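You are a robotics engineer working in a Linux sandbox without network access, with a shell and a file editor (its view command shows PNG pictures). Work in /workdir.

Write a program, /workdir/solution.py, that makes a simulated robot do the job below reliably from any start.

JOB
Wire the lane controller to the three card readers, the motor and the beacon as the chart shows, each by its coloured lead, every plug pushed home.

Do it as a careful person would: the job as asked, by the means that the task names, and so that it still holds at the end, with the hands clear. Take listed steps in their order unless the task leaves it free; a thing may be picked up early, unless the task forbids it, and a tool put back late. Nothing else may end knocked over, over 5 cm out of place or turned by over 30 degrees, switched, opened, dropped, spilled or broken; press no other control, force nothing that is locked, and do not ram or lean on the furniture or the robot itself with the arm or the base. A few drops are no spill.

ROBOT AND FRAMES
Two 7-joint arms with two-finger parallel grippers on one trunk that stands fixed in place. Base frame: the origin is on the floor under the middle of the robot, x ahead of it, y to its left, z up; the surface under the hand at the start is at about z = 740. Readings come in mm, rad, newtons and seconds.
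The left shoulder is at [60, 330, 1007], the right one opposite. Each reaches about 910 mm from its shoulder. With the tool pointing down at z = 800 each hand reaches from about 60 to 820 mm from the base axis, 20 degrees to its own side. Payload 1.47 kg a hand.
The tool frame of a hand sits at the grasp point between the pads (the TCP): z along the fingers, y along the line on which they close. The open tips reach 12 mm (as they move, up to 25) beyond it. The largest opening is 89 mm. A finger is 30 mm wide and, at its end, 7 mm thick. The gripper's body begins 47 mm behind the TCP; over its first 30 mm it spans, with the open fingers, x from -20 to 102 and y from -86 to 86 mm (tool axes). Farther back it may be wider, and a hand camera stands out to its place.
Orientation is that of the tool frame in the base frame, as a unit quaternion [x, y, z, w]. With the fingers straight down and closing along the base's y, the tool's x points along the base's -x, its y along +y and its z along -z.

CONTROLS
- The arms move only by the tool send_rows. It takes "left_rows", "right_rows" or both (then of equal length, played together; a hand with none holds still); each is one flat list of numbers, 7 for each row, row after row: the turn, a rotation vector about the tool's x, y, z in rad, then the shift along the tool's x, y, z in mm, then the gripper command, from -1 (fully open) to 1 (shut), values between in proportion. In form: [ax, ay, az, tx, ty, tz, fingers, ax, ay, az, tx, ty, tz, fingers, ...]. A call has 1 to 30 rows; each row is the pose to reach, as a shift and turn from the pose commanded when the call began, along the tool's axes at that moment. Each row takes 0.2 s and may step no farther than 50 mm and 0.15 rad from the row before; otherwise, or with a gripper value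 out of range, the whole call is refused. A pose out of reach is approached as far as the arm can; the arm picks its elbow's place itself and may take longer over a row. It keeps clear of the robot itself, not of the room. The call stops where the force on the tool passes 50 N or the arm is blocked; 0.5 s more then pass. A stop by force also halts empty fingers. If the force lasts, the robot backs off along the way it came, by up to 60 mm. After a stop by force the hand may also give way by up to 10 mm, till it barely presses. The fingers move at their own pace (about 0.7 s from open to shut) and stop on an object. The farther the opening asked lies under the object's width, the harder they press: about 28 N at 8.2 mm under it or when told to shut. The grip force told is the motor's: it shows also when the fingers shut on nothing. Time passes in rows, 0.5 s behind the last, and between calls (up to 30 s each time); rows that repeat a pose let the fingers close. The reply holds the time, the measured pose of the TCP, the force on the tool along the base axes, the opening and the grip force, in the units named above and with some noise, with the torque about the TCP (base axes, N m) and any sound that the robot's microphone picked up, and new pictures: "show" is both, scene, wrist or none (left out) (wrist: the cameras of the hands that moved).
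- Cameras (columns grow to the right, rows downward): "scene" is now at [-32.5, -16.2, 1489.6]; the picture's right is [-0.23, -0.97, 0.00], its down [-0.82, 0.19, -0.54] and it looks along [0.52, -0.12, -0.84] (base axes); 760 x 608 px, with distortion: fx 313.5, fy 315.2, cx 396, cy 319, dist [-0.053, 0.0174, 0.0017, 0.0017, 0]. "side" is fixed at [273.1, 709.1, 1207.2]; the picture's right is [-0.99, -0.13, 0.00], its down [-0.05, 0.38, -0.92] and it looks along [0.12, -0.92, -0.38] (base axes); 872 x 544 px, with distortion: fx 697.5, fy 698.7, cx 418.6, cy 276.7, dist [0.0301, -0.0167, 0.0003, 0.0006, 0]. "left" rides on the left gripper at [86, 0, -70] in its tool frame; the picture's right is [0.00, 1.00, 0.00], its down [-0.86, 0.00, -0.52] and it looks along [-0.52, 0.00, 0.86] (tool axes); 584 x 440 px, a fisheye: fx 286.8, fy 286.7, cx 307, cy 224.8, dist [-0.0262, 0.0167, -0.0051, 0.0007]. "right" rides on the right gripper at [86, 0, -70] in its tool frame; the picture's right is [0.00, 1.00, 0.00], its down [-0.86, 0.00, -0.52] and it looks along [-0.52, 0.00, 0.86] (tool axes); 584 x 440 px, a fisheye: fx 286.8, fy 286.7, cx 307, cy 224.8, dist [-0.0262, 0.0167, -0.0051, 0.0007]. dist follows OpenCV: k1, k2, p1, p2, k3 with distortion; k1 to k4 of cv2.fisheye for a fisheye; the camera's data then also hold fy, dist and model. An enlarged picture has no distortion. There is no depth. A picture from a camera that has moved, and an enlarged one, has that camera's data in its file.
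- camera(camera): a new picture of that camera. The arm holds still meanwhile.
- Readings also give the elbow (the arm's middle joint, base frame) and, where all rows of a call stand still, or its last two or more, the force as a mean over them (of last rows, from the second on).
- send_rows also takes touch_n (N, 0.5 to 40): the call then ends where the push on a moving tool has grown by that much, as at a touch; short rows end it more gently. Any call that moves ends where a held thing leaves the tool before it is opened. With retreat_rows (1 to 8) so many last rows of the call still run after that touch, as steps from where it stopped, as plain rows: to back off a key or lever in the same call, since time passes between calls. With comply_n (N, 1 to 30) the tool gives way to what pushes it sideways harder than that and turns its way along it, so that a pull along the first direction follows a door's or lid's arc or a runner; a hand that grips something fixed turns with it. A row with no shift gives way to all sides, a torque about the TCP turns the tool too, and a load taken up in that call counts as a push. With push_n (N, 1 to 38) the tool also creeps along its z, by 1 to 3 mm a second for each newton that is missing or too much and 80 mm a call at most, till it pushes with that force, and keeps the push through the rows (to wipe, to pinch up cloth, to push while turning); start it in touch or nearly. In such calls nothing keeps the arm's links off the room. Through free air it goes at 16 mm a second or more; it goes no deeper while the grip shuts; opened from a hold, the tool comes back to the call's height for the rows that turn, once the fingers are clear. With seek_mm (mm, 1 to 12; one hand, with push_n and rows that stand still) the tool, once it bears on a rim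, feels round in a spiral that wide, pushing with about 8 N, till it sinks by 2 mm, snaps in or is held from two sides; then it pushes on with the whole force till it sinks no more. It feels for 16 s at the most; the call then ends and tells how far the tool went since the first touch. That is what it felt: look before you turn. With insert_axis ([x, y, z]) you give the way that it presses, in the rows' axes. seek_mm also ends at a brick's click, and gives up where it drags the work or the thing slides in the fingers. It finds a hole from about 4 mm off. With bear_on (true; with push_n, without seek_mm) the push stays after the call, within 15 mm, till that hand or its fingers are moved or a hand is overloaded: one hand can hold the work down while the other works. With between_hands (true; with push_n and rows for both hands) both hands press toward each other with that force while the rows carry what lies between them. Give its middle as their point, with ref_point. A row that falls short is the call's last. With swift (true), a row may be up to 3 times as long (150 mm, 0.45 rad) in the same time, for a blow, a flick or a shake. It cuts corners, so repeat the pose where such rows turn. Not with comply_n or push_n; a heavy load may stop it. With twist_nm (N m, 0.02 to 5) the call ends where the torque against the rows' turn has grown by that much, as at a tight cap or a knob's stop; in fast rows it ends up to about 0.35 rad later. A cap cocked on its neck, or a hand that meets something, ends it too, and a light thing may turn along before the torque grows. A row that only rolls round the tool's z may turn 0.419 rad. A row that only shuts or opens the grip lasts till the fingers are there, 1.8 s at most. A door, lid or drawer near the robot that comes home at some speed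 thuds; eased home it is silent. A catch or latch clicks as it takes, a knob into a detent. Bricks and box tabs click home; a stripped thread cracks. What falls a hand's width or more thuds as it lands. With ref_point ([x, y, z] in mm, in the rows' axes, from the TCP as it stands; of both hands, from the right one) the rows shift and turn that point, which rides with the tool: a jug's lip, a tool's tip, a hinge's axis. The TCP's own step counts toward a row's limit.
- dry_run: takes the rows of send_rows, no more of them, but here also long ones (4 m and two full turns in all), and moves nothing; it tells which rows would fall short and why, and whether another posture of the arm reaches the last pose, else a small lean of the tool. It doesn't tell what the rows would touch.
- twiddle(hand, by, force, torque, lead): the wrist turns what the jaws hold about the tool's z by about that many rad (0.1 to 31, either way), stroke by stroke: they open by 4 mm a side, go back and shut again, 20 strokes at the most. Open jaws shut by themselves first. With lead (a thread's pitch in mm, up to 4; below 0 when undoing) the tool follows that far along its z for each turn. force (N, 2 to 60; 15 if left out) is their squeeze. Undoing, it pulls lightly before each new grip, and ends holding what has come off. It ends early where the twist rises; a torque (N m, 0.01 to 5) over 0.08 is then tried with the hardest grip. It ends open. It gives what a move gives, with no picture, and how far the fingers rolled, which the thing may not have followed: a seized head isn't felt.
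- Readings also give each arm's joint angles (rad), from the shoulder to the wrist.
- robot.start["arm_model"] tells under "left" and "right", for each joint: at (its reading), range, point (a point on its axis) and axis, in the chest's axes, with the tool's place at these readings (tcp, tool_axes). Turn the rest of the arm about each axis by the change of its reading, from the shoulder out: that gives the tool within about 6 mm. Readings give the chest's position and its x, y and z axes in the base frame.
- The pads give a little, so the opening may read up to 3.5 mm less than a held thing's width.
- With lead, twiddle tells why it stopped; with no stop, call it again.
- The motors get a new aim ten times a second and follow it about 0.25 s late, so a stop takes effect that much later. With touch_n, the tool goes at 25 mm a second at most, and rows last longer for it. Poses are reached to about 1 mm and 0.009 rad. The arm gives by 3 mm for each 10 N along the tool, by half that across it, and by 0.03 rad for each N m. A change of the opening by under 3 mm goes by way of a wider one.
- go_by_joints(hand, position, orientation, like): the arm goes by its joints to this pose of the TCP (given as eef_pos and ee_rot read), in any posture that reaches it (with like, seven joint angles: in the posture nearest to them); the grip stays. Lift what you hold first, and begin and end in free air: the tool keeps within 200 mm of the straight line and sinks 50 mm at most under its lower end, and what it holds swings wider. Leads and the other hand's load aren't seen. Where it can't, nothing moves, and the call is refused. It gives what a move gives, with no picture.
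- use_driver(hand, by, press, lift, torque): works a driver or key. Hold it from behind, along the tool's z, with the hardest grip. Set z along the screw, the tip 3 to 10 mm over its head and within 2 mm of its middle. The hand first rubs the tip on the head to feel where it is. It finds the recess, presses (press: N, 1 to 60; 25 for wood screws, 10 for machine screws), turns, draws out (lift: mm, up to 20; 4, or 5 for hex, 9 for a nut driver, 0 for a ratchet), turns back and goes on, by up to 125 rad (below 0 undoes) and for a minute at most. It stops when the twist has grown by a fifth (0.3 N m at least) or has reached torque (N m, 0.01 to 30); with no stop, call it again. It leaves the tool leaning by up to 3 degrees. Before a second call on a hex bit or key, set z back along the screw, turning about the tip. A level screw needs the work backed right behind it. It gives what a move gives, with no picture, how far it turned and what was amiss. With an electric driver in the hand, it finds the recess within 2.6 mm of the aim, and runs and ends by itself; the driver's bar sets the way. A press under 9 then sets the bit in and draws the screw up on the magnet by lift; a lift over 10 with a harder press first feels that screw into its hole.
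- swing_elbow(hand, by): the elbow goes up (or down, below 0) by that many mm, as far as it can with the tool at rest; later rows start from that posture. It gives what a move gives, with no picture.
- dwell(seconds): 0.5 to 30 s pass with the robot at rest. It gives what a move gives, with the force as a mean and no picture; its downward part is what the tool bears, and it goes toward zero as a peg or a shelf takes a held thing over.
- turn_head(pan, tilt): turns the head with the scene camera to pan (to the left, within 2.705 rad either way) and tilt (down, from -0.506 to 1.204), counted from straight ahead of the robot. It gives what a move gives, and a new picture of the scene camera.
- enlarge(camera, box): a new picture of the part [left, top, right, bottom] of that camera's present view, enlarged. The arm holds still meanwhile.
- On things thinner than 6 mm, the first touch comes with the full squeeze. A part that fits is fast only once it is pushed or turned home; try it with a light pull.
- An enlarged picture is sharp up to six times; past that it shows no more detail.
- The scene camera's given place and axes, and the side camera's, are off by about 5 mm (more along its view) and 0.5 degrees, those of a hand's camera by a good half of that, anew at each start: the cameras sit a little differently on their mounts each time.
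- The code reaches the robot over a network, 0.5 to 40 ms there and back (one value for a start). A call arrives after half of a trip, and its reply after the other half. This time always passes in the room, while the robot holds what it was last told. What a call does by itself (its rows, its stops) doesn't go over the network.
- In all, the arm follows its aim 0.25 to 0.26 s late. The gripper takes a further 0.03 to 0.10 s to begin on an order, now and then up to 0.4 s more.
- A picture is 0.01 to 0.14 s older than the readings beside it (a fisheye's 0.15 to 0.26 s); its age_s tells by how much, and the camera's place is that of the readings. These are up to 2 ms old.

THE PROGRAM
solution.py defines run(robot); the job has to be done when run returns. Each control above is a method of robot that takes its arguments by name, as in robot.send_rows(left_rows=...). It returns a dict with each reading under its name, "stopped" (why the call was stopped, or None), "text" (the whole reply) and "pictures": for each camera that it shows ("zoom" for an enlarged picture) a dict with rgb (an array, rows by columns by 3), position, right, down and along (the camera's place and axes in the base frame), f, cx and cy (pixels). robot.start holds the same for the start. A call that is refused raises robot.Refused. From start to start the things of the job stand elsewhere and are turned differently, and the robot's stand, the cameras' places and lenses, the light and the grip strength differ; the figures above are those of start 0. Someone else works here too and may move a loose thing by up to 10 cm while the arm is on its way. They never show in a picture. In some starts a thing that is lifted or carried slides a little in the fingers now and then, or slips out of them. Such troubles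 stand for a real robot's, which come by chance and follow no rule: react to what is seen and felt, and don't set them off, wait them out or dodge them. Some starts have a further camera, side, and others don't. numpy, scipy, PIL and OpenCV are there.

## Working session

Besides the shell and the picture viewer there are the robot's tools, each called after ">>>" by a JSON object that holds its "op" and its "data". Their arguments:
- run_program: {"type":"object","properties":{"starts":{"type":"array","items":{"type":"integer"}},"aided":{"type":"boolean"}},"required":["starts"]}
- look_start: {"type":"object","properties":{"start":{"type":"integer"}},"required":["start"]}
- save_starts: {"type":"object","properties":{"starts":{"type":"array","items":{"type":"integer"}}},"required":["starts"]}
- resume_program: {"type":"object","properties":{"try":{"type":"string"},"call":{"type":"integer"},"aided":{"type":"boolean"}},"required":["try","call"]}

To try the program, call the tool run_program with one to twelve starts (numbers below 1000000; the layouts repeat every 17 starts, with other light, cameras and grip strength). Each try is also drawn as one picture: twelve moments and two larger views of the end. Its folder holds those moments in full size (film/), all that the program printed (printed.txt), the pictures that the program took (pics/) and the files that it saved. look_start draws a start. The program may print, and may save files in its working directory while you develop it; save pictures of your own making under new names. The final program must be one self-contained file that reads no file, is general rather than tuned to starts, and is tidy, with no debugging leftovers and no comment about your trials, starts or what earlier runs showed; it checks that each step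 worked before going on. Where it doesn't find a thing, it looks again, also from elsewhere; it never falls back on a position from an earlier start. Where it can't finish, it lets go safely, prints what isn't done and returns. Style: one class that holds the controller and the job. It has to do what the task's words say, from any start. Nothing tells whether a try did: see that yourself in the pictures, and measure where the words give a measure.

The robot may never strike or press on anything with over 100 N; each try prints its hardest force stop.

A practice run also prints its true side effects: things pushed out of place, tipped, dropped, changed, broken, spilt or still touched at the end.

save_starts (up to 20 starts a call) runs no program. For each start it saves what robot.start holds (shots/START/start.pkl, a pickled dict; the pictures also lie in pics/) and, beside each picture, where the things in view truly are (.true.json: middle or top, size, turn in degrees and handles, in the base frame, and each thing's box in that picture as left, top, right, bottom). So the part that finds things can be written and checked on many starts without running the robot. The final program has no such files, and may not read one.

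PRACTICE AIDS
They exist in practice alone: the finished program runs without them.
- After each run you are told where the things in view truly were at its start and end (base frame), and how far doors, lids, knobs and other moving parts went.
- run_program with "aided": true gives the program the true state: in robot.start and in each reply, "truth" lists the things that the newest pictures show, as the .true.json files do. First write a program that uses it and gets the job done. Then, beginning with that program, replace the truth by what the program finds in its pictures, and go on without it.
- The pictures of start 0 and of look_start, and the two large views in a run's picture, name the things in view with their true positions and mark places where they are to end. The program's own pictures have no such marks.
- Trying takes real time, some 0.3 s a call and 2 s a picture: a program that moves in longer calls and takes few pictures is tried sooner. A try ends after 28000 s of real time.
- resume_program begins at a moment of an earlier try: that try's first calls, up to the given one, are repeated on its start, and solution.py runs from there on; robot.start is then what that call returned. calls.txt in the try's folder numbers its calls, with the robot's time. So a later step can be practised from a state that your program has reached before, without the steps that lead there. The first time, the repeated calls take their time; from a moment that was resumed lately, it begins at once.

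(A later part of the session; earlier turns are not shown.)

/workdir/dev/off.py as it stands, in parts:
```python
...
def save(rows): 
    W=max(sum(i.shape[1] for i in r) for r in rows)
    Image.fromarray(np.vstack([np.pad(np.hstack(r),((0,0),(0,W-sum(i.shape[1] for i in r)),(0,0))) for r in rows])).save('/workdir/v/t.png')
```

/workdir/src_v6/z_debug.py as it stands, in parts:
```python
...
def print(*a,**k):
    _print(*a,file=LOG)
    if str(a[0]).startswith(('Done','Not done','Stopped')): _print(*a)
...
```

>>> {"op": "run_program", "data": {"starts": [1139,1140,1141,1142,1143,1144,1145,1146,1147,1148,1149,1150]}}

```text
start 1139: the program ran to its end; ended at 566 s after 301 calls; force stops 0; side effects: none; picture: runs/044_start1139/film.png
truly, at the start (base frame, mm): yellow lead middle [485.0, 57.0, 743.0]; yellow plug middle [472.0, -81.0, 747.0], turned -177.0 degrees; yellow plug middle [512.0, -79.0, 747.0], turned -177.0 degrees; green lead middle [318.0, -9.0, 747.0]; green plug middle [281.0, -141.0, 747.0], turned 172.0 degrees; green plug middle [320.0, -147.0, 747.0], turned 172.0 degrees; blue lead middle [317.0, 145.0, 743.0]; blue plug middle [359.0, -6.0, 747.0], turned -157.0 degrees; blue plug middle [396.0, 10.0, 747.0], turned -157.0 degrees; red lead middle [338.0, -366.0, 743.0]; red plug middle [328.0, -229.0, 747.0], turned -4.0 degrees; red plug middle [368.0, -232.0, 747.0], turned -4.0 degrees; orange lead middle [397.0, -296.0, 743.0]; orange plug middle [420.0, -158.0, 747.0], turned -37.0 degrees; orange plug middle [452.0, -182.0, 747.0], turned -37.0 degrees
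truly, at the end (base frame, mm): yellow lead middle [444.0, 69.0, 761.0]; yellow plug middle [552.0, 150.0, 780.0], turned -90.0 degrees; yellow plug middle [552.0, -28.0, 780.0], turned -90.0 degrees; green lead middle [419.0, 1.0, 762.0]; green plug middle [552.0, -74.0, 780.0], turned -90.0 degrees; green plug middle [552.0, 70.0, 780.0], turned -90.0 degrees; blue lead middle [430.0, 56.0, 759.0]; blue plug middle [552.0, -120.0, 781.0], turned -90.0 degrees; blue plug middle [552.0, 230.0, 780.0], turned -90.0 degrees; red lead middle [439.0, -308.0, 762.0]; red plug middle [551.0, -166.0, 780.0], turned -90.0 degrees; red plug middle [551.0, -450.0, 780.0], turned -90.0 degrees; orange lead middle [423.0, -293.0, 757.0]; orange plug middle [551.0, -212.0, 781.0], turned -90.0 degrees; orange plug middle [551.0, -330.0, 780.0], turned -90.0 degrees
Setback: a lead lies across the blue plug.
Done: every plug is home.

start 1140: the program ran to its end; ended at 612 s after 317 calls; force stops 0; side effects: none; picture: runs/044_start1140/film.png
truly, at the start (base frame, mm): yellow lead middle [666.0, 214.0, 743.0]; yellow plug middle [644.0, 76.0, 747.0], turned 176.0 degrees; yellow plug middle [674.0, 79.0, 747.0], turned 180.0 degrees; green lead middle [492.0, 24.0, 743.0]; green plug middle [456.0, -95.0, 747.0], turned 147.0 degrees; green plug middle [490.0, -116.0, 747.0], turned 147.0 degrees; blue lead middle [590.0, 236.0, 743.0]; blue plug middle [520.0, 96.0, 747.0], turned 161.0 degrees; blue plug middle [558.0, 83.0, 747.0], turned 161.0 degrees; red lead middle [583.0, -204.0, 743.0]; red plug middle [594.0, -67.0, 747.0], turned -13.0 degrees; red plug middle [631.0, -77.0, 747.0], turned -15.0 degrees; orange lead middle [613.0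, -321.0, 743.0]; orange plug middle [651.0, -189.0, 747.0], turned -17.0 degrees; orange plug middle [675.0, -202.0, 747.0], turned -28.0 degrees
truly, at the end (base frame, mm): yellow lead middle [585.0, 111.0, 759.0]; yellow plug middle [702.0, 200.0, 780.0], turned -90.0 degrees; yellow plug middle [702.0, 22.0, 780.0], turned -91.0 degrees; green lead middle [572.0, 34.0, 759.0]; green plug middle [702.0, -24.0, 781.0], turned -90.0 degrees; green plug middle [702.0, 120.0, 780.0], turned -90.0 degrees; blue lead middle [581.0, 107.0, 758.0]; blue plug middle [702.0, -69.0, 780.0], turned -91.0 degrees; blue plug middle [702.0, 280.0, 780.0], turned -90.0 degrees; red lead middle [591.0, -254.0, 761.0]; red plug middle [700.0, -116.0, 781.0], turned -90.0 degrees; red plug middle [701.0, -400.0, 780.0], turned -90.0 degrees; orange lead middle [582.0, -255.0, 758.0]; orange plug middle [701.0, -280.0, 780.0], turned -90.0 degrees; orange plug middle [701.0, -162.0, 780.0], turned -89.0 degrees
Done: every plug is home.

start 1141: the program ran to its end; ended at 556 s after 289 calls; force stops 0; side effects: none; picture: runs/044_start1141/film.png
truly, at the start (base frame, mm): yellow lead middle [542.0, 330.0, 743.0]; yellow plug middle [560.0, 192.0, 747.0], turned -165.0 degrees; yellow plug middle [598.0, 203.0, 747.0], turned -165.0 degrees; green lead middle [374.0, 264.0, 744.0]; green plug middle [322.0, 140.0, 747.0], turned 176.0 degrees; green plug middle [363.0, 120.0, 747.0], turned 167.0 degrees; blue lead middle [398.0, 288.0, 745.0]; blue plug middle [420.0, 132.0, 747.0], turned -166.0 degrees; blue plug middle [458.0, 144.0, 747.0], turned -165.0 degrees; red lead middle [441.0, -117.0, 743.0]; red plug middle [387.0, 10.0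, 747.0], turned 15.0 degrees; red plug middle [426.0, 20.0, 747.0], turned 15.0 degrees; orange lead middle [523.0, -95.0, 743.0]; orange plug middle [522.0, 42.0, 747.0], turned -8.0 degrees; orange plug middle [562.0, 37.0, 747.0], turned -8.0 degrees
truly, at the end (base frame, mm): yellow lead middle [494.0, 284.0, 756.0]; yellow plug middle [602.0, 350.0, 780.0], turned -90.0 degrees; yellow plug middle [602.0, 172.0, 780.0], turned -91.0 degrees; green lead middle [470.0, 203.0, 762.0]; green plug middle [602.0, 126.0, 781.0], turned -90.0 degrees; green plug middle [602.0, 270.0, 780.0], turned -90.0 degrees; blue lead middle [506.0, 258.0, 763.0]; blue plug middle [602.0, 80.0, 780.0], turned -91.0 degrees; blue plug middle [602.0, 430.0, 780.0], turned -89.0 degrees; red lead middle [507.0, -110.0, 774.0]; red plug middle [600.0, 34.0, 781.0], turned -90.0 degrees; red plug middle [601.0, -250.0, 780.0], turned -90.0 degrees; orange lead middle [522.0, -138.0, 778.0]; orange plug middle [601.0, -130.0, 780.0], turned -90.0 degrees; orange plug middle [601.0, -12.0, 780.0], turned -89.0 degrees
Done: every plug is home.

start 1142: the program ran to its end; ended at 576 s after 287 calls; force stops 0; side effects: none; picture: runs/044_start1142/film.png
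truly, at the start (base frame, mm): yellow lead middle [596.0, 38.0, 743.0]; yellow plug middle [600.0, -103.0, 747.0], turned -151.0 degrees; yellow plug middle [635.0, -84.0, 747.0], turned -151.0 degrees; green lead middle [452.0, 238.0, 743.0]; green plug middle [452.0, 98.0, 747.0], turned -172.0 degrees; green plug middle [491.0, 104.0, 747.0], turned -172.0 degrees; blue lead middle [552.0, 148.0, 743.0]; blue plug middle [527.0, -7.0, 747.0], turned 178.0 degrees; blue plug middle [567.0, -8.0, 747.0], turned 178.0 degrees; red lead middle [482.0, -255.0, 743.0]; red plug middle [490.0, -118.0, 747.0], turned -12.0 degrees; red plug middle [529.0, -126.0, 747.0], turned -12.0 degrees; orange lead middle [616.0, -335.0, 743.0]; orange plug middle [559.0, -210.0, 747.0], turned 16.0 degrees; orange plug middle [598.0, -199.0, 747.0], turned 16.0 degrees
truly, at the end (base frame, mm): yellow lead middle [604.0, 111.0, 761.0]; yellow plug middle [702.0, 22.0, 780.0], turned -90.0 degrees; yellow plug middle [702.0, 200.0, 780.0], turned -89.0 degrees; green lead middle [570.0, 50.0, 761.0]; green plug middle [702.0, -24.0, 781.0], turned -90.0 degrees; green plug middle [702.0, 120.0, 780.0], turned -90.0 degrees; blue lead middle [603.0, 127.0, 758.0]; blue plug middle [702.0, -69.0, 780.0], turned -92.0 degrees; blue plug middle [702.0, 280.0, 780.0], turned -90.0 degrees; red lead middle [588.0, -258.0, 763.0]; red plug middle [701.0, -116.0, 781.0], turned -90.0 degrees; red plug middle [701.0, -400.0, 780.0], turned -90.0 degrees; orange lead middle [570.0, -230.0, 757.0]; orange plug middle [701.0, -162.0, 780.0], turned -89.0 degrees; orange plug middle [701.0, -280.0, 780.0], turned -90.0 degrees
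Done: every plug is home.

start 1143: the program ran to its end; ended at 687 s after 357 calls; force stops 0; side effects: none; picture: runs/044_start1143/film.png
truly, at the start (base frame, mm): yellow lead middle [582.0, 287.0, 743.0]; yellow plug middle [535.0, 164.0, 747.0], turned 154.0 degrees; yellow plug middle [571.0, 146.0, 747.0], turned 154.0 degrees; green lead middle [278.0, 52.0, 739.0]; green plug middle [326.0, -79.0, 747.0], turned -152.0 degrees; green plug middle [361.0, -60.0, 747.0], turned -152.0 degrees; blue lead middle [525.0, 130.0, 743.0]; blue plug middle [556.0, 17.0, 747.0], turned 154.0 degrees; blue plug middle [592.0, 0.0, 747.0], turned 154.0 degrees; red lead middle [517.0, -323.0, 743.0]; red plug middle [488.0, -189.0, 747.0], turned 4.0 degrees; red plug middle [528.0, -186.0, 747.0], turned 4.0 degrees; orange lead middle [425.0, -151.0, 743.0]; orange plug middle [411.0, -14.0, 747.0], turned -3.0 degrees; orange plug middle [451.0, -16.0, 747.0], turned -3.0 degrees
truly, at the end (base frame, mm): yellow lead middle [486.0, 145.0, 759.0]; yellow plug middle [602.0, 250.0, 780.0], turned -90.0 degrees; yellow plug middle [602.0, 72.0, 780.0], turned -90.0 degrees; green lead middle [470.0, 100.0, 761.0]; green plug middle [602.0, 26.0, 781.0], turned -90.0 degrees; green plug middle [602.0, 170.0, 780.0], turned -90.0 degrees; blue lead middle [496.0, 152.0, 762.0]; blue plug middle [602.0, -19.0, 781.0], turned -91.0 degrees; blue plug middle [602.0, 330.0, 780.0], turned -90.0 degrees; red lead middle [489.0, -208.0, 760.0]; red plug middle [601.0, -66.0, 781.0], turned -90.0 degrees; red plug middle [601.0, -350.0, 780.0], turned -90.0 degrees; orange lead middle [469.0, -174.0, 760.0]; orange plug middle [601.0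, -112.0, 781.0], turned -90.0 degrees; orange plug middle [600.0, -230.0, 781.0], turned -90.0 degrees
Setback: a lead lies across the blue plug.
Setback: a lead lies against the blue plug.
Done: every plug is home.

start 1144: the program ran to its end; ended at 561 s after 286 calls; force stops 0; side effects: none; picture: runs/044_start1144/film.png
truly, at the start (base frame, mm): yellow lead middle [499.0, 94.0, 743.0]; yellow plug middle [539.0, -40.0, 747.0], turned -154.0 degrees; yellow plug middle [575.0, -21.0, 747.0], turned -156.0 degrees; green lead middle [309.0, 163.0, 743.0]; green plug middle [311.0, 24.0, 747.0], turned -171.0 degrees; green plug middle [351.0, 30.0, 747.0], turned -171.0 degrees; blue lead middle [456.0, 191.0, 744.0]; blue plug middle [397.0, 47.0, 747.0], turned 165.0 degrees; blue plug middle [433.0, 36.0, 747.0], turned 171.0 degrees; red lead middle [327.0, -243.0, 743.0]; red plug middle [324.0, -106.0, 747.0], turned -7.0 degrees; red plug middle [364.0, -111.0, 747.0], turned -7.0 degrees; orange lead middle [502.0, -398.0, 743.0]; orange plug middle [502.0, -261.0, 747.0], turned -8.0 degrees; orange plug middle [542.0, -267.0, 747.0], turned -8.0 degrees
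truly, at the end (base frame, mm): yellow lead middle [493.0, 117.0, 757.0]; yellow plug middle [602.0, 200.0, 780.0], turned -90.0 degrees; yellow plug middle [602.0, 22.0, 780.0], turned -90.0 degrees; green lead middle [470.0, 50.0, 760.0]; green plug middle [602.0, -24.0, 781.0], turned -90.0 degrees; green plug middle [602.0, 120.0, 780.0], turned -90.0 degrees; blue lead middle [480.0, 106.0, 759.0]; blue plug middle [602.0, -69.0, 780.0], turned -90.0 degrees; blue plug middle [602.0, 280.0, 780.0], turned -90.0 degrees; red lead middle [488.0, -258.0, 763.0]; red plug middle [601.0, -116.0, 781.0], turned -90.0 degrees; red plug middle [601.0, -400.0, 780.0], turned -90.0 degrees; orange lead middle [469.0, -222.0, 758.0]; orange plug middle [601.0, -162.0, 780.0], turned -90.0 degrees; orange plug middle [601.0, -280.0, 780.0], turned -90.0 degrees
Done: every plug is home.

start 1145: the program ran to its end; ended at 574 s after 302 calls; force stops 0; side effects: none; picture: runs/044_start1145/film.png
truly, at the start (base frame, mm): yellow lead middle [685.0, 290.0, 751.0]; yellow plug middle [641.0, 162.0, 747.0], turned 163.0 degrees; yellow plug middle [680.0, 150.0, 747.0], turned 163.0 degrees; green lead middle [384.0, 303.0, 740.0]; green plug middle [431.0, 172.0, 747.0], turned -152.0 degrees; green plug middle [466.0, 190.0, 747.0], turned -152.0 degrees; blue lead middle [601.0, 261.0, 743.0]; blue plug middle [521.0, 127.0, 747.0], turned 157.0 degrees; blue plug middle [557.0, 111.0, 747.0], turned 157.0 degrees; red lead middle [502.0, -267.0, 743.0]; red plug middle [492.0, -130.0, 747.0], turned -4.0 degrees; red plug middle [532.0, -133.0, 747.0], turned -4.0 degrees; orange lead middle [584.0, -121.0, 743.0]; orange plug middle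 [592.0, 18.0, 747.0], turned -19.0 degrees; orange plug middle [630.0, 5.0, 747.0], turned -19.0 degrees
truly, at the end (base frame, mm): yellow lead middle [598.0, 231.0, 758.0]; yellow plug middle [702.0, 300.0, 780.0], turned -90.0 degrees; yellow plug middle [702.0, 123.0, 780.0], turned -92.0 degrees; green lead middle [570.0, 151.0, 761.0]; green plug middle [702.0, 76.0, 781.0], turned -90.0 degrees; green plug middle [702.0, 220.0, 780.0], turned -90.0 degrees; blue lead middle [598.0, 206.0, 762.0]; blue plug middle [702.0, 30.0, 780.0], turned -90.0 degrees; blue plug middle [702.0, 380.0, 780.0], turned -90.0 degrees; red lead middle [604.0, -178.0, 759.0]; red plug middle [700.0, -16.0, 780.0], turned -89.0 degrees; red plug middle [701.0, -300.0, 780.0], turned -90.0 degrees; orange lead middle [571.0, -127.0, 758.0]; orange plug middle [701.0, -62.0, 780.0], turned -90.0 degrees; orange plug middle [701.0, -180.0, 780.0], turned -90.0 degrees
Done: every plug is home.

start 1146: the program ran to its end; ended at 515 s after 271 calls; force stops 0; side effects: none; picture: runs/044_start1146/film.png
truly, at the start (base frame, mm): yellow lead middle [466.0, 182.0, 743.0]; yellow plug middle [500.0, 45.0, 747.0], turned -144.0 degrees; yellow plug middle [532.0, 68.0, 747.0], turned -144.0 degrees; green lead middle [316.0, 181.0, 743.0]; green plug middle [327.0, 42.0, 747.0], turned -167.0 degrees; green plug middle [366.0, 51.0, 747.0], turned -167.0 degrees; blue lead middle [399.0, 280.0, 743.0]; blue plug middle [396.0, 124.0, 747.0], turned -174.0 degrees; blue plug middle [436.0, 128.0, 747.0], turned -174.0 degrees; red lead middle [459.0, -141.0, 743.0]; red plug middle [387.0, -24.0, 747.0], turned 21.0 degrees; red plug middle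 [424.0, -9.0, 747.0], turned 23.0 degrees; orange lead middle [423.0, -201.0, 745.0]; orange plug middle [483.0, -81.0, 747.0], turned -35.0 degrees; orange plug middle [516.0, -96.0, 747.0], turned -37.0 degrees
truly, at the end (base frame, mm): yellow lead middle [478.0, 214.0, 765.0]; yellow plug middle [602.0, 122.0, 780.0], turned -90.0 degrees; yellow plug middle [602.0, 300.0, 780.0], turned -90.0 degrees; green lead middle [468.0, 152.0, 780.0]; green plug middle [602.0, 76.0, 781.0], turned -90.0 degrees; green plug middle [602.0, 220.0, 780.0], turned -90.0 degrees; blue lead middle [477.0, 205.0, 778.0]; blue plug middle [602.0, 30.0, 780.0], turned -90.0 degrees; blue plug middle [602.0, 380.0, 780.0], turned -89.0 degrees; red lead middle [507.0, -158.0, 764.0]; red plug middle [601.0, -16.0, 780.0], turned -90.0 degrees; red plug middle [601.0, -300.0, 780.0], turned -90.0 degrees; orange lead middle [478.0, -156.0, 756.0]; orange plug middle [600.0, -63.0, 780.0], turned -88.0 degrees; orange plug middle [600.0, -180.0, 780.0], turned -90.0 degrees
Done: every plug is home.

start 1147: the program ran to its end; ended at 533 s after 269 calls; force stops 0; side effects: none; picture: runs/044_start1147/film.png
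truly, at the start (base frame, mm): yellow lead middle [468.0, 156.0, 743.0]; yellow plug middle [447.0, 19.0, 747.0], turned 179.0 degrees; yellow plug middle [487.0, 18.0, 747.0], turned -179.0 degrees; green lead middle [309.0, 228.0, 743.0]; green plug middle [279.0, 92.0, 747.0], turned 176.0 degrees; green plug middle [319.0, 89.0, 747.0], turned 176.0 degrees; blue lead middle [503.0, 68.0, 743.0]; blue plug middle [441.0, -76.0, 747.0], turned 164.0 degrees; blue plug middle [480.0, -87.0, 747.0], turned 164.0 degrees; red lead middle [421.0, -306.0, 743.0]; red plug middle [396.0, -171.0, 747.0], turned 2.0 degrees; red plug middle [436.0, -169.0, 747.0], turned 2.0 degrees; orange lead middle [330.0, -149.0, 743.0]; orange plug middle [356.0, -14.0, 747.0], turned -19.0 degrees; orange plug middle [394.0, -27.0, 747.0], turned -19.0 degrees
truly, at the end (base frame, mm): yellow lead middle [433.0, 174.0, 758.0]; yellow plug middle [552.0, 72.0, 780.0], turned -91.0 degrees; yellow plug middle [552.0, 250.0, 780.0], turned -90.0 degrees; green lead middle [420.0, 102.0, 762.0]; green plug middle [552.0, 26.0, 781.0], turned -90.0 degrees; green plug middle [552.0, 170.0, 780.0], turned -90.0 degrees; blue lead middle [477.0, 146.0, 766.0]; blue plug middle [552.0, -20.0, 780.0], turned -90.0 degrees; blue plug middle [552.0, 330.0, 780.0], turned -90.0 degrees; red lead middle [439.0, -208.0, 760.0]; red plug middle [550.0, -66.0, 781.0], turned -90.0 degrees; red plug middle [551.0, -350.0, 780.0], turned -90.0 degrees; orange lead middle [419.0, -174.0, 760.0]; orange plug middle [550.0, -112.0, 781.0], turned -90.0 degrees; orange plug middle [551.0, -230.0, 780.0], turned -90.0 degrees
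Done: every plug is home.

start 1148: the program ran to its end; ended at 699 s after 358 calls; force stops 0; side effects: none; picture: runs/044_start1148/film.png
truly, at the start (base frame, mm): yellow lead middle [531.0, 165.0, 743.0]; yellow plug middle [523.0, 26.0, 747.0], turned -175.0 degrees; yellow plug middle [563.0, 30.0, 747.0], turned -175.0 degrees; green lead middle [352.0, 215.0, 743.0]; green plug middle [339.0, 77.0, 747.0], turned -177.0 degrees; green plug middle [379.0, 79.0, 747.0], turned -177.0 degrees; blue lead middle [478.0, 58.0, 743.0]; blue plug middle [519.0, -47.0, 747.0], turned 153.0 degrees; blue plug middle [555.0, -65.0, 747.0], turned 153.0 degrees; red lead middle [359.0, -270.0, 743.0]; red plug middle [390.0, -136.0, 747.0], turned -22.0 degrees; red plug middle [428.0, -151.0, 747.0], turned -21.0 degrees; orange lead middle [593.0, -270.0, 743.0]; orange plug middle [551.0, -150.0, 747.0], turned 30.0 degrees; orange plug middle [585.0, -131.0, 747.0], turned 30.0 degrees
truly, at the end (base frame, mm): yellow lead middle [488.0, 110.0, 756.0]; yellow plug middle [602.0, 200.0, 780.0], turned -89.0 degrees; yellow plug middle [602.0, 22.0, 780.0], turned -91.0 degrees; green lead middle [470.0, 51.0, 759.0]; green plug middle [603.0, -24.0, 780.0], turned -90.0 degrees; green plug middle [602.0, 120.0, 780.0], turned -90.0 degrees; blue lead middle [517.0, 92.0, 761.0]; blue plug middle [602.0, 280.0, 780.0], turned -90.0 degrees; blue plug middle [602.0, -70.0, 780.0], turned -90.0 degrees; red lead middle [488.0, -258.0, 763.0]; red plug middle [600.0, -116.0, 781.0], turned -90.0 degrees; red plug middle [601.0, -400.0, 780.0], turned -90.0 degrees; orange lead middle [479.0, -233.0, 758.0]; orange plug middle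 [600.0, -280.0, 780.0], turned -90.0 degrees; orange plug middle [601.0, -162.0, 780.0], turned -90.0 degrees
Setback: the right hand met something.
Done: every plug is home.

start 1149: the program ran to its end; ended at 797 s after 444 calls; force stops 0; side effects: none; picture: runs/044_start1149/film.png
truly, at the start (base frame, mm): yellow lead middle [650.0, 191.0, 743.0]; yellow plug middle [632.0, 53.0, 747.0], turned -179.0 degrees; yellow plug middle [672.0, 54.0, 747.0], turned -179.0 degrees; green lead middle [478.0, 383.0, 745.0]; green plug middle [427.0, 254.0, 747.0], turned 171.0 degrees; green plug middle [465.0, 245.0, 747.0], turned 164.0 degrees; blue lead middle [494.0, 339.0, 753.0]; blue plug middle [514.0, 185.0, 748.0], turned -120.0 degrees; blue plug middle [555.0, 198.0, 748.0], turned -114.0 degrees; red lead middle [372.0, -70.0, 736.0]; red plug middle [430.0, 54.0, 747.0], turned -34.0 degrees; red plug middle [463.0, 31.0, 747.0], turned -34.0 degrees; orange lead middle [642.0, -183.0, 743.0]; orange plug middle [577.0, -66.0, 747.0], turned 28.0 degrees; orange plug middle [612.0, -47.0, 747.0], turned 28.0 degrees
truly, at the end (base frame, mm): yellow lead middle [655.0, 307.0, 760.0]; yellow plug middle [702.0, 350.0, 780.0], turned -90.0 degrees; yellow plug middle [702.0, 172.0, 780.0], turned -90.0 degrees; green lead middle [572.0, 217.0, 766.0]; green plug middle [702.0, 126.0, 780.0], turned -90.0 degrees; green plug middle [702.0, 270.0, 780.0], turned -90.0 degrees; blue lead middle [594.0, 256.0, 766.0]; blue plug middle [702.0, 81.0, 780.0], turned 88.0 degrees; blue plug middle [702.0, 430.0, 780.0], turned 91.0 degrees; red lead middle [589.0, -108.0, 762.0]; red plug middle [700.0, 34.0, 781.0],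 turned -90.0 degrees; red plug middle [701.0, -250.0, 780.0], turned -90.0 degrees; orange lead middle [570.0, -64.0, 757.0]; orange plug middle [701.0, -12.0, 780.0], turned -90.0 degrees; orange plug middle [701.0, -130.0, 780.0], turned -90.0 degrees
Setback: the left hand met something.
Setback: the left hand met something.
Setback: the green lead doesn't lie free where it was to be pinched.
Setback: the green lead doesn't lie free where it was to be pinched.
Setback: the left hand met something.
Setback: the green lead doesn't lie free where it was to be pinched.
Setback: the left hand met something.
Setback: the green lead doesn't lie free where it was to be pinched.
Setback: the left hand met something.
Setback: the left hand met something.
Done: every plug is home.

start 1150: the program ran to its end; ended at 502 s after 267 calls; force stops 0; side effects: none; picture: runs/044_start1150/film.png
truly, at the start (base frame, mm): yellow lead middle [498.0, 185.0, 743.0]; yellow plug middle [532.0, 47.0, 747.0], turned -160.0 degrees; yellow plug middle [567.0, 67.0, 747.0], turned -155.0 degrees; green lead middle [395.0, 205.0, 744.0]; green plug middle [336.0, 79.0, 747.0], turned 160.0 degrees; green plug middle [371.0, 69.0, 749.0], turned 161.0 degrees; blue lead middle [402.0, 94.0, 743.0]; blue plug middle [476.0, -43.0, 747.0], turned -145.0 degrees; blue plug middle [510.0, -20.0, 747.0], turned -145.0 degrees; red lead middle [413.0, -206.0, 743.0]; red plug middle [354.0, -82.0, 747.0], turned 17.0 degrees; red plug middle [392.0, -71.0, 747.0], turned 17.0 degrees; orange lead middle [514.0, -317.0, 743.0]; orange plug middle [498.0, -180.0, 747.0], turned -2.0 degrees; orange plug middle [538.0, -181.0, 747.0], turned -2.0 degrees
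truly, at the end (base frame, mm): yellow lead middle [474.0, 160.0, 756.0]; yellow plug middle [602.0, 72.0, 780.0], turned -90.0 degrees; yellow plug middle [602.0, 250.0, 780.0], turned -90.0 degrees; green lead middle [470.0, 102.0, 760.0]; green plug middle [602.0, 26.0, 780.0], turned -90.0 degrees; green plug middle [602.0, 170.0, 780.0], turned -90.0 degrees; blue lead middle [480.0, 156.0, 759.0]; blue plug middle [602.0, -19.0, 780.0], turned -91.0 degrees; blue plug middle [602.0, 330.0, 780.0], turned -90.0 degrees; red lead middle [498.0, -213.0, 759.0]; red plug middle [601.0, -66.0, 781.0], turned -90.0 degrees; red plug middle [601.0, -350.0, 781.0], turned -90.0 degrees; orange lead middle [470.0, -183.0, 757.0]; orange plug middle [601.0, -112.0, 780.0], turned -89.0 degrees; orange plug middle [601.0, -230.0, 780.0], turned -90.0 degrees
Done: every plug is home.
```

View /workdir/runs/044_start1149/film.png

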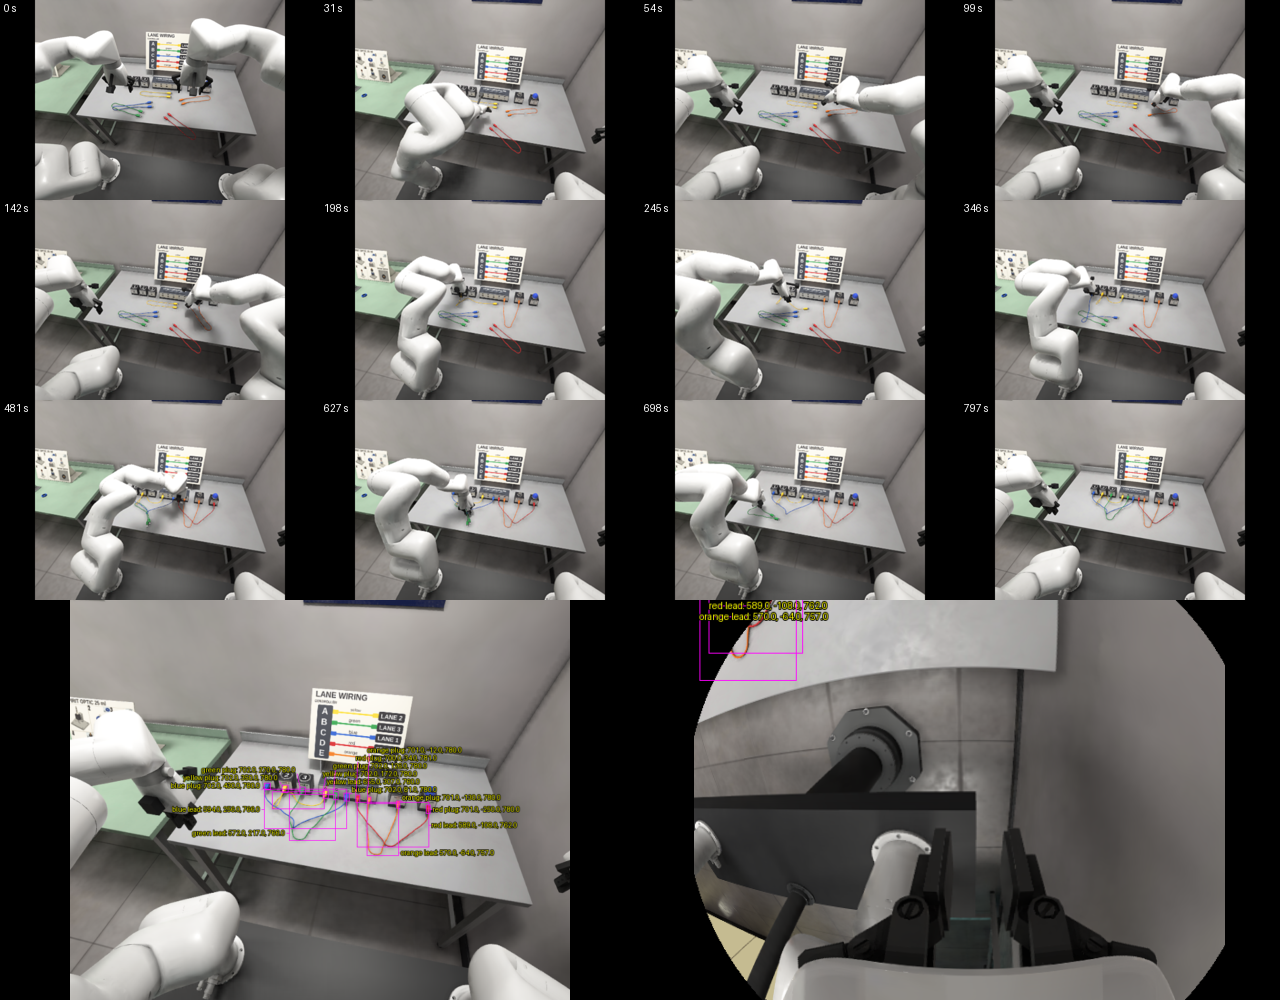

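```bash
cd /workdir && ls runs/044_start1149 runs/044_start1149/film | head -40; ls runs/044_start1149/pics | tail -5; cat dev/seq.py; cp solution.py /workdir/dev/solution_044.py; rm -rf src_v7; cp -r src src_v7
```

```text
runs/044_start1149:
calls.txt
film
film.png
pics
printed.txt
solution.py

runs/044_start1149/film:
00_0s.png
01_31s.png
02_54s.png
03_99s.png
04_142s.png
05_198s.png
06_245s.png
07_346s.png
08_481s.png
09_627s.png
10_698s.png
11_797s.png
485_zoom.png
494_zoom.json
494_zoom.png
495_zoom.json
495_zoom.png
"""python3 dev/seq.py RUN first last : left scene zooms of each survey"""
import sys,glob,json
from PIL import Image, ImageDraw
import numpy as np
run=sys.argv[1]
P=sorted(glob.glob(f'runs/{run}/pics/*_zoom.png'),key=lambda p:int(p.split('/')[-1].split('_')[0]))
S=[p for p in P if json.load(open(p[:-4]+'.json'))['position'][2]>1400]
S=[a for a,b in zip(S,S[1:]) if int(b.split('/')[-1].split('_')[0])-int(a.split('/')[-1].split('_')[0])==1]
print(len(S))
S=S[int(sys.argv[2]):int(sys.argv[3])]
box=[int(x) for x in sys.argv[4].split(',')] if len(sys.argv)>4 else (200,80,760,500)
ims=[]
for p in S:
    im=Image.open(p).crop(box); im=im.resize((400,int(400*im.size[1]/im.size[0]))); ImageDraw.Draw(im).text((3,3),p.split('/')[-1],fill=(255,0,255)); ims.append(np.array(im.convert('RGB')))
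while len(ims)%4: ims.append(ims[0]*0)
Image.fromarray(np.vstack([np.hstack(ims[i:i+4]) for i in range(0,len(ims),4)])).save('v/t.png')
```

```bash
cd /workdir && rm -f v/t.png && python3 - <<'E'
from PIL import Image
a=Image.open('runs/044_start1149/pics/494_zoom.png'); print(a.size)
w,h=a.size
a.crop((int(w*0.15),int(h*0.05),int(w*0.95),int(h*0.6))).resize((1400,int(1400*0.55*h/(0.8*w))),Image.LANCZOS).save('v/t.png')
E
```

```text
(760, 607)
```

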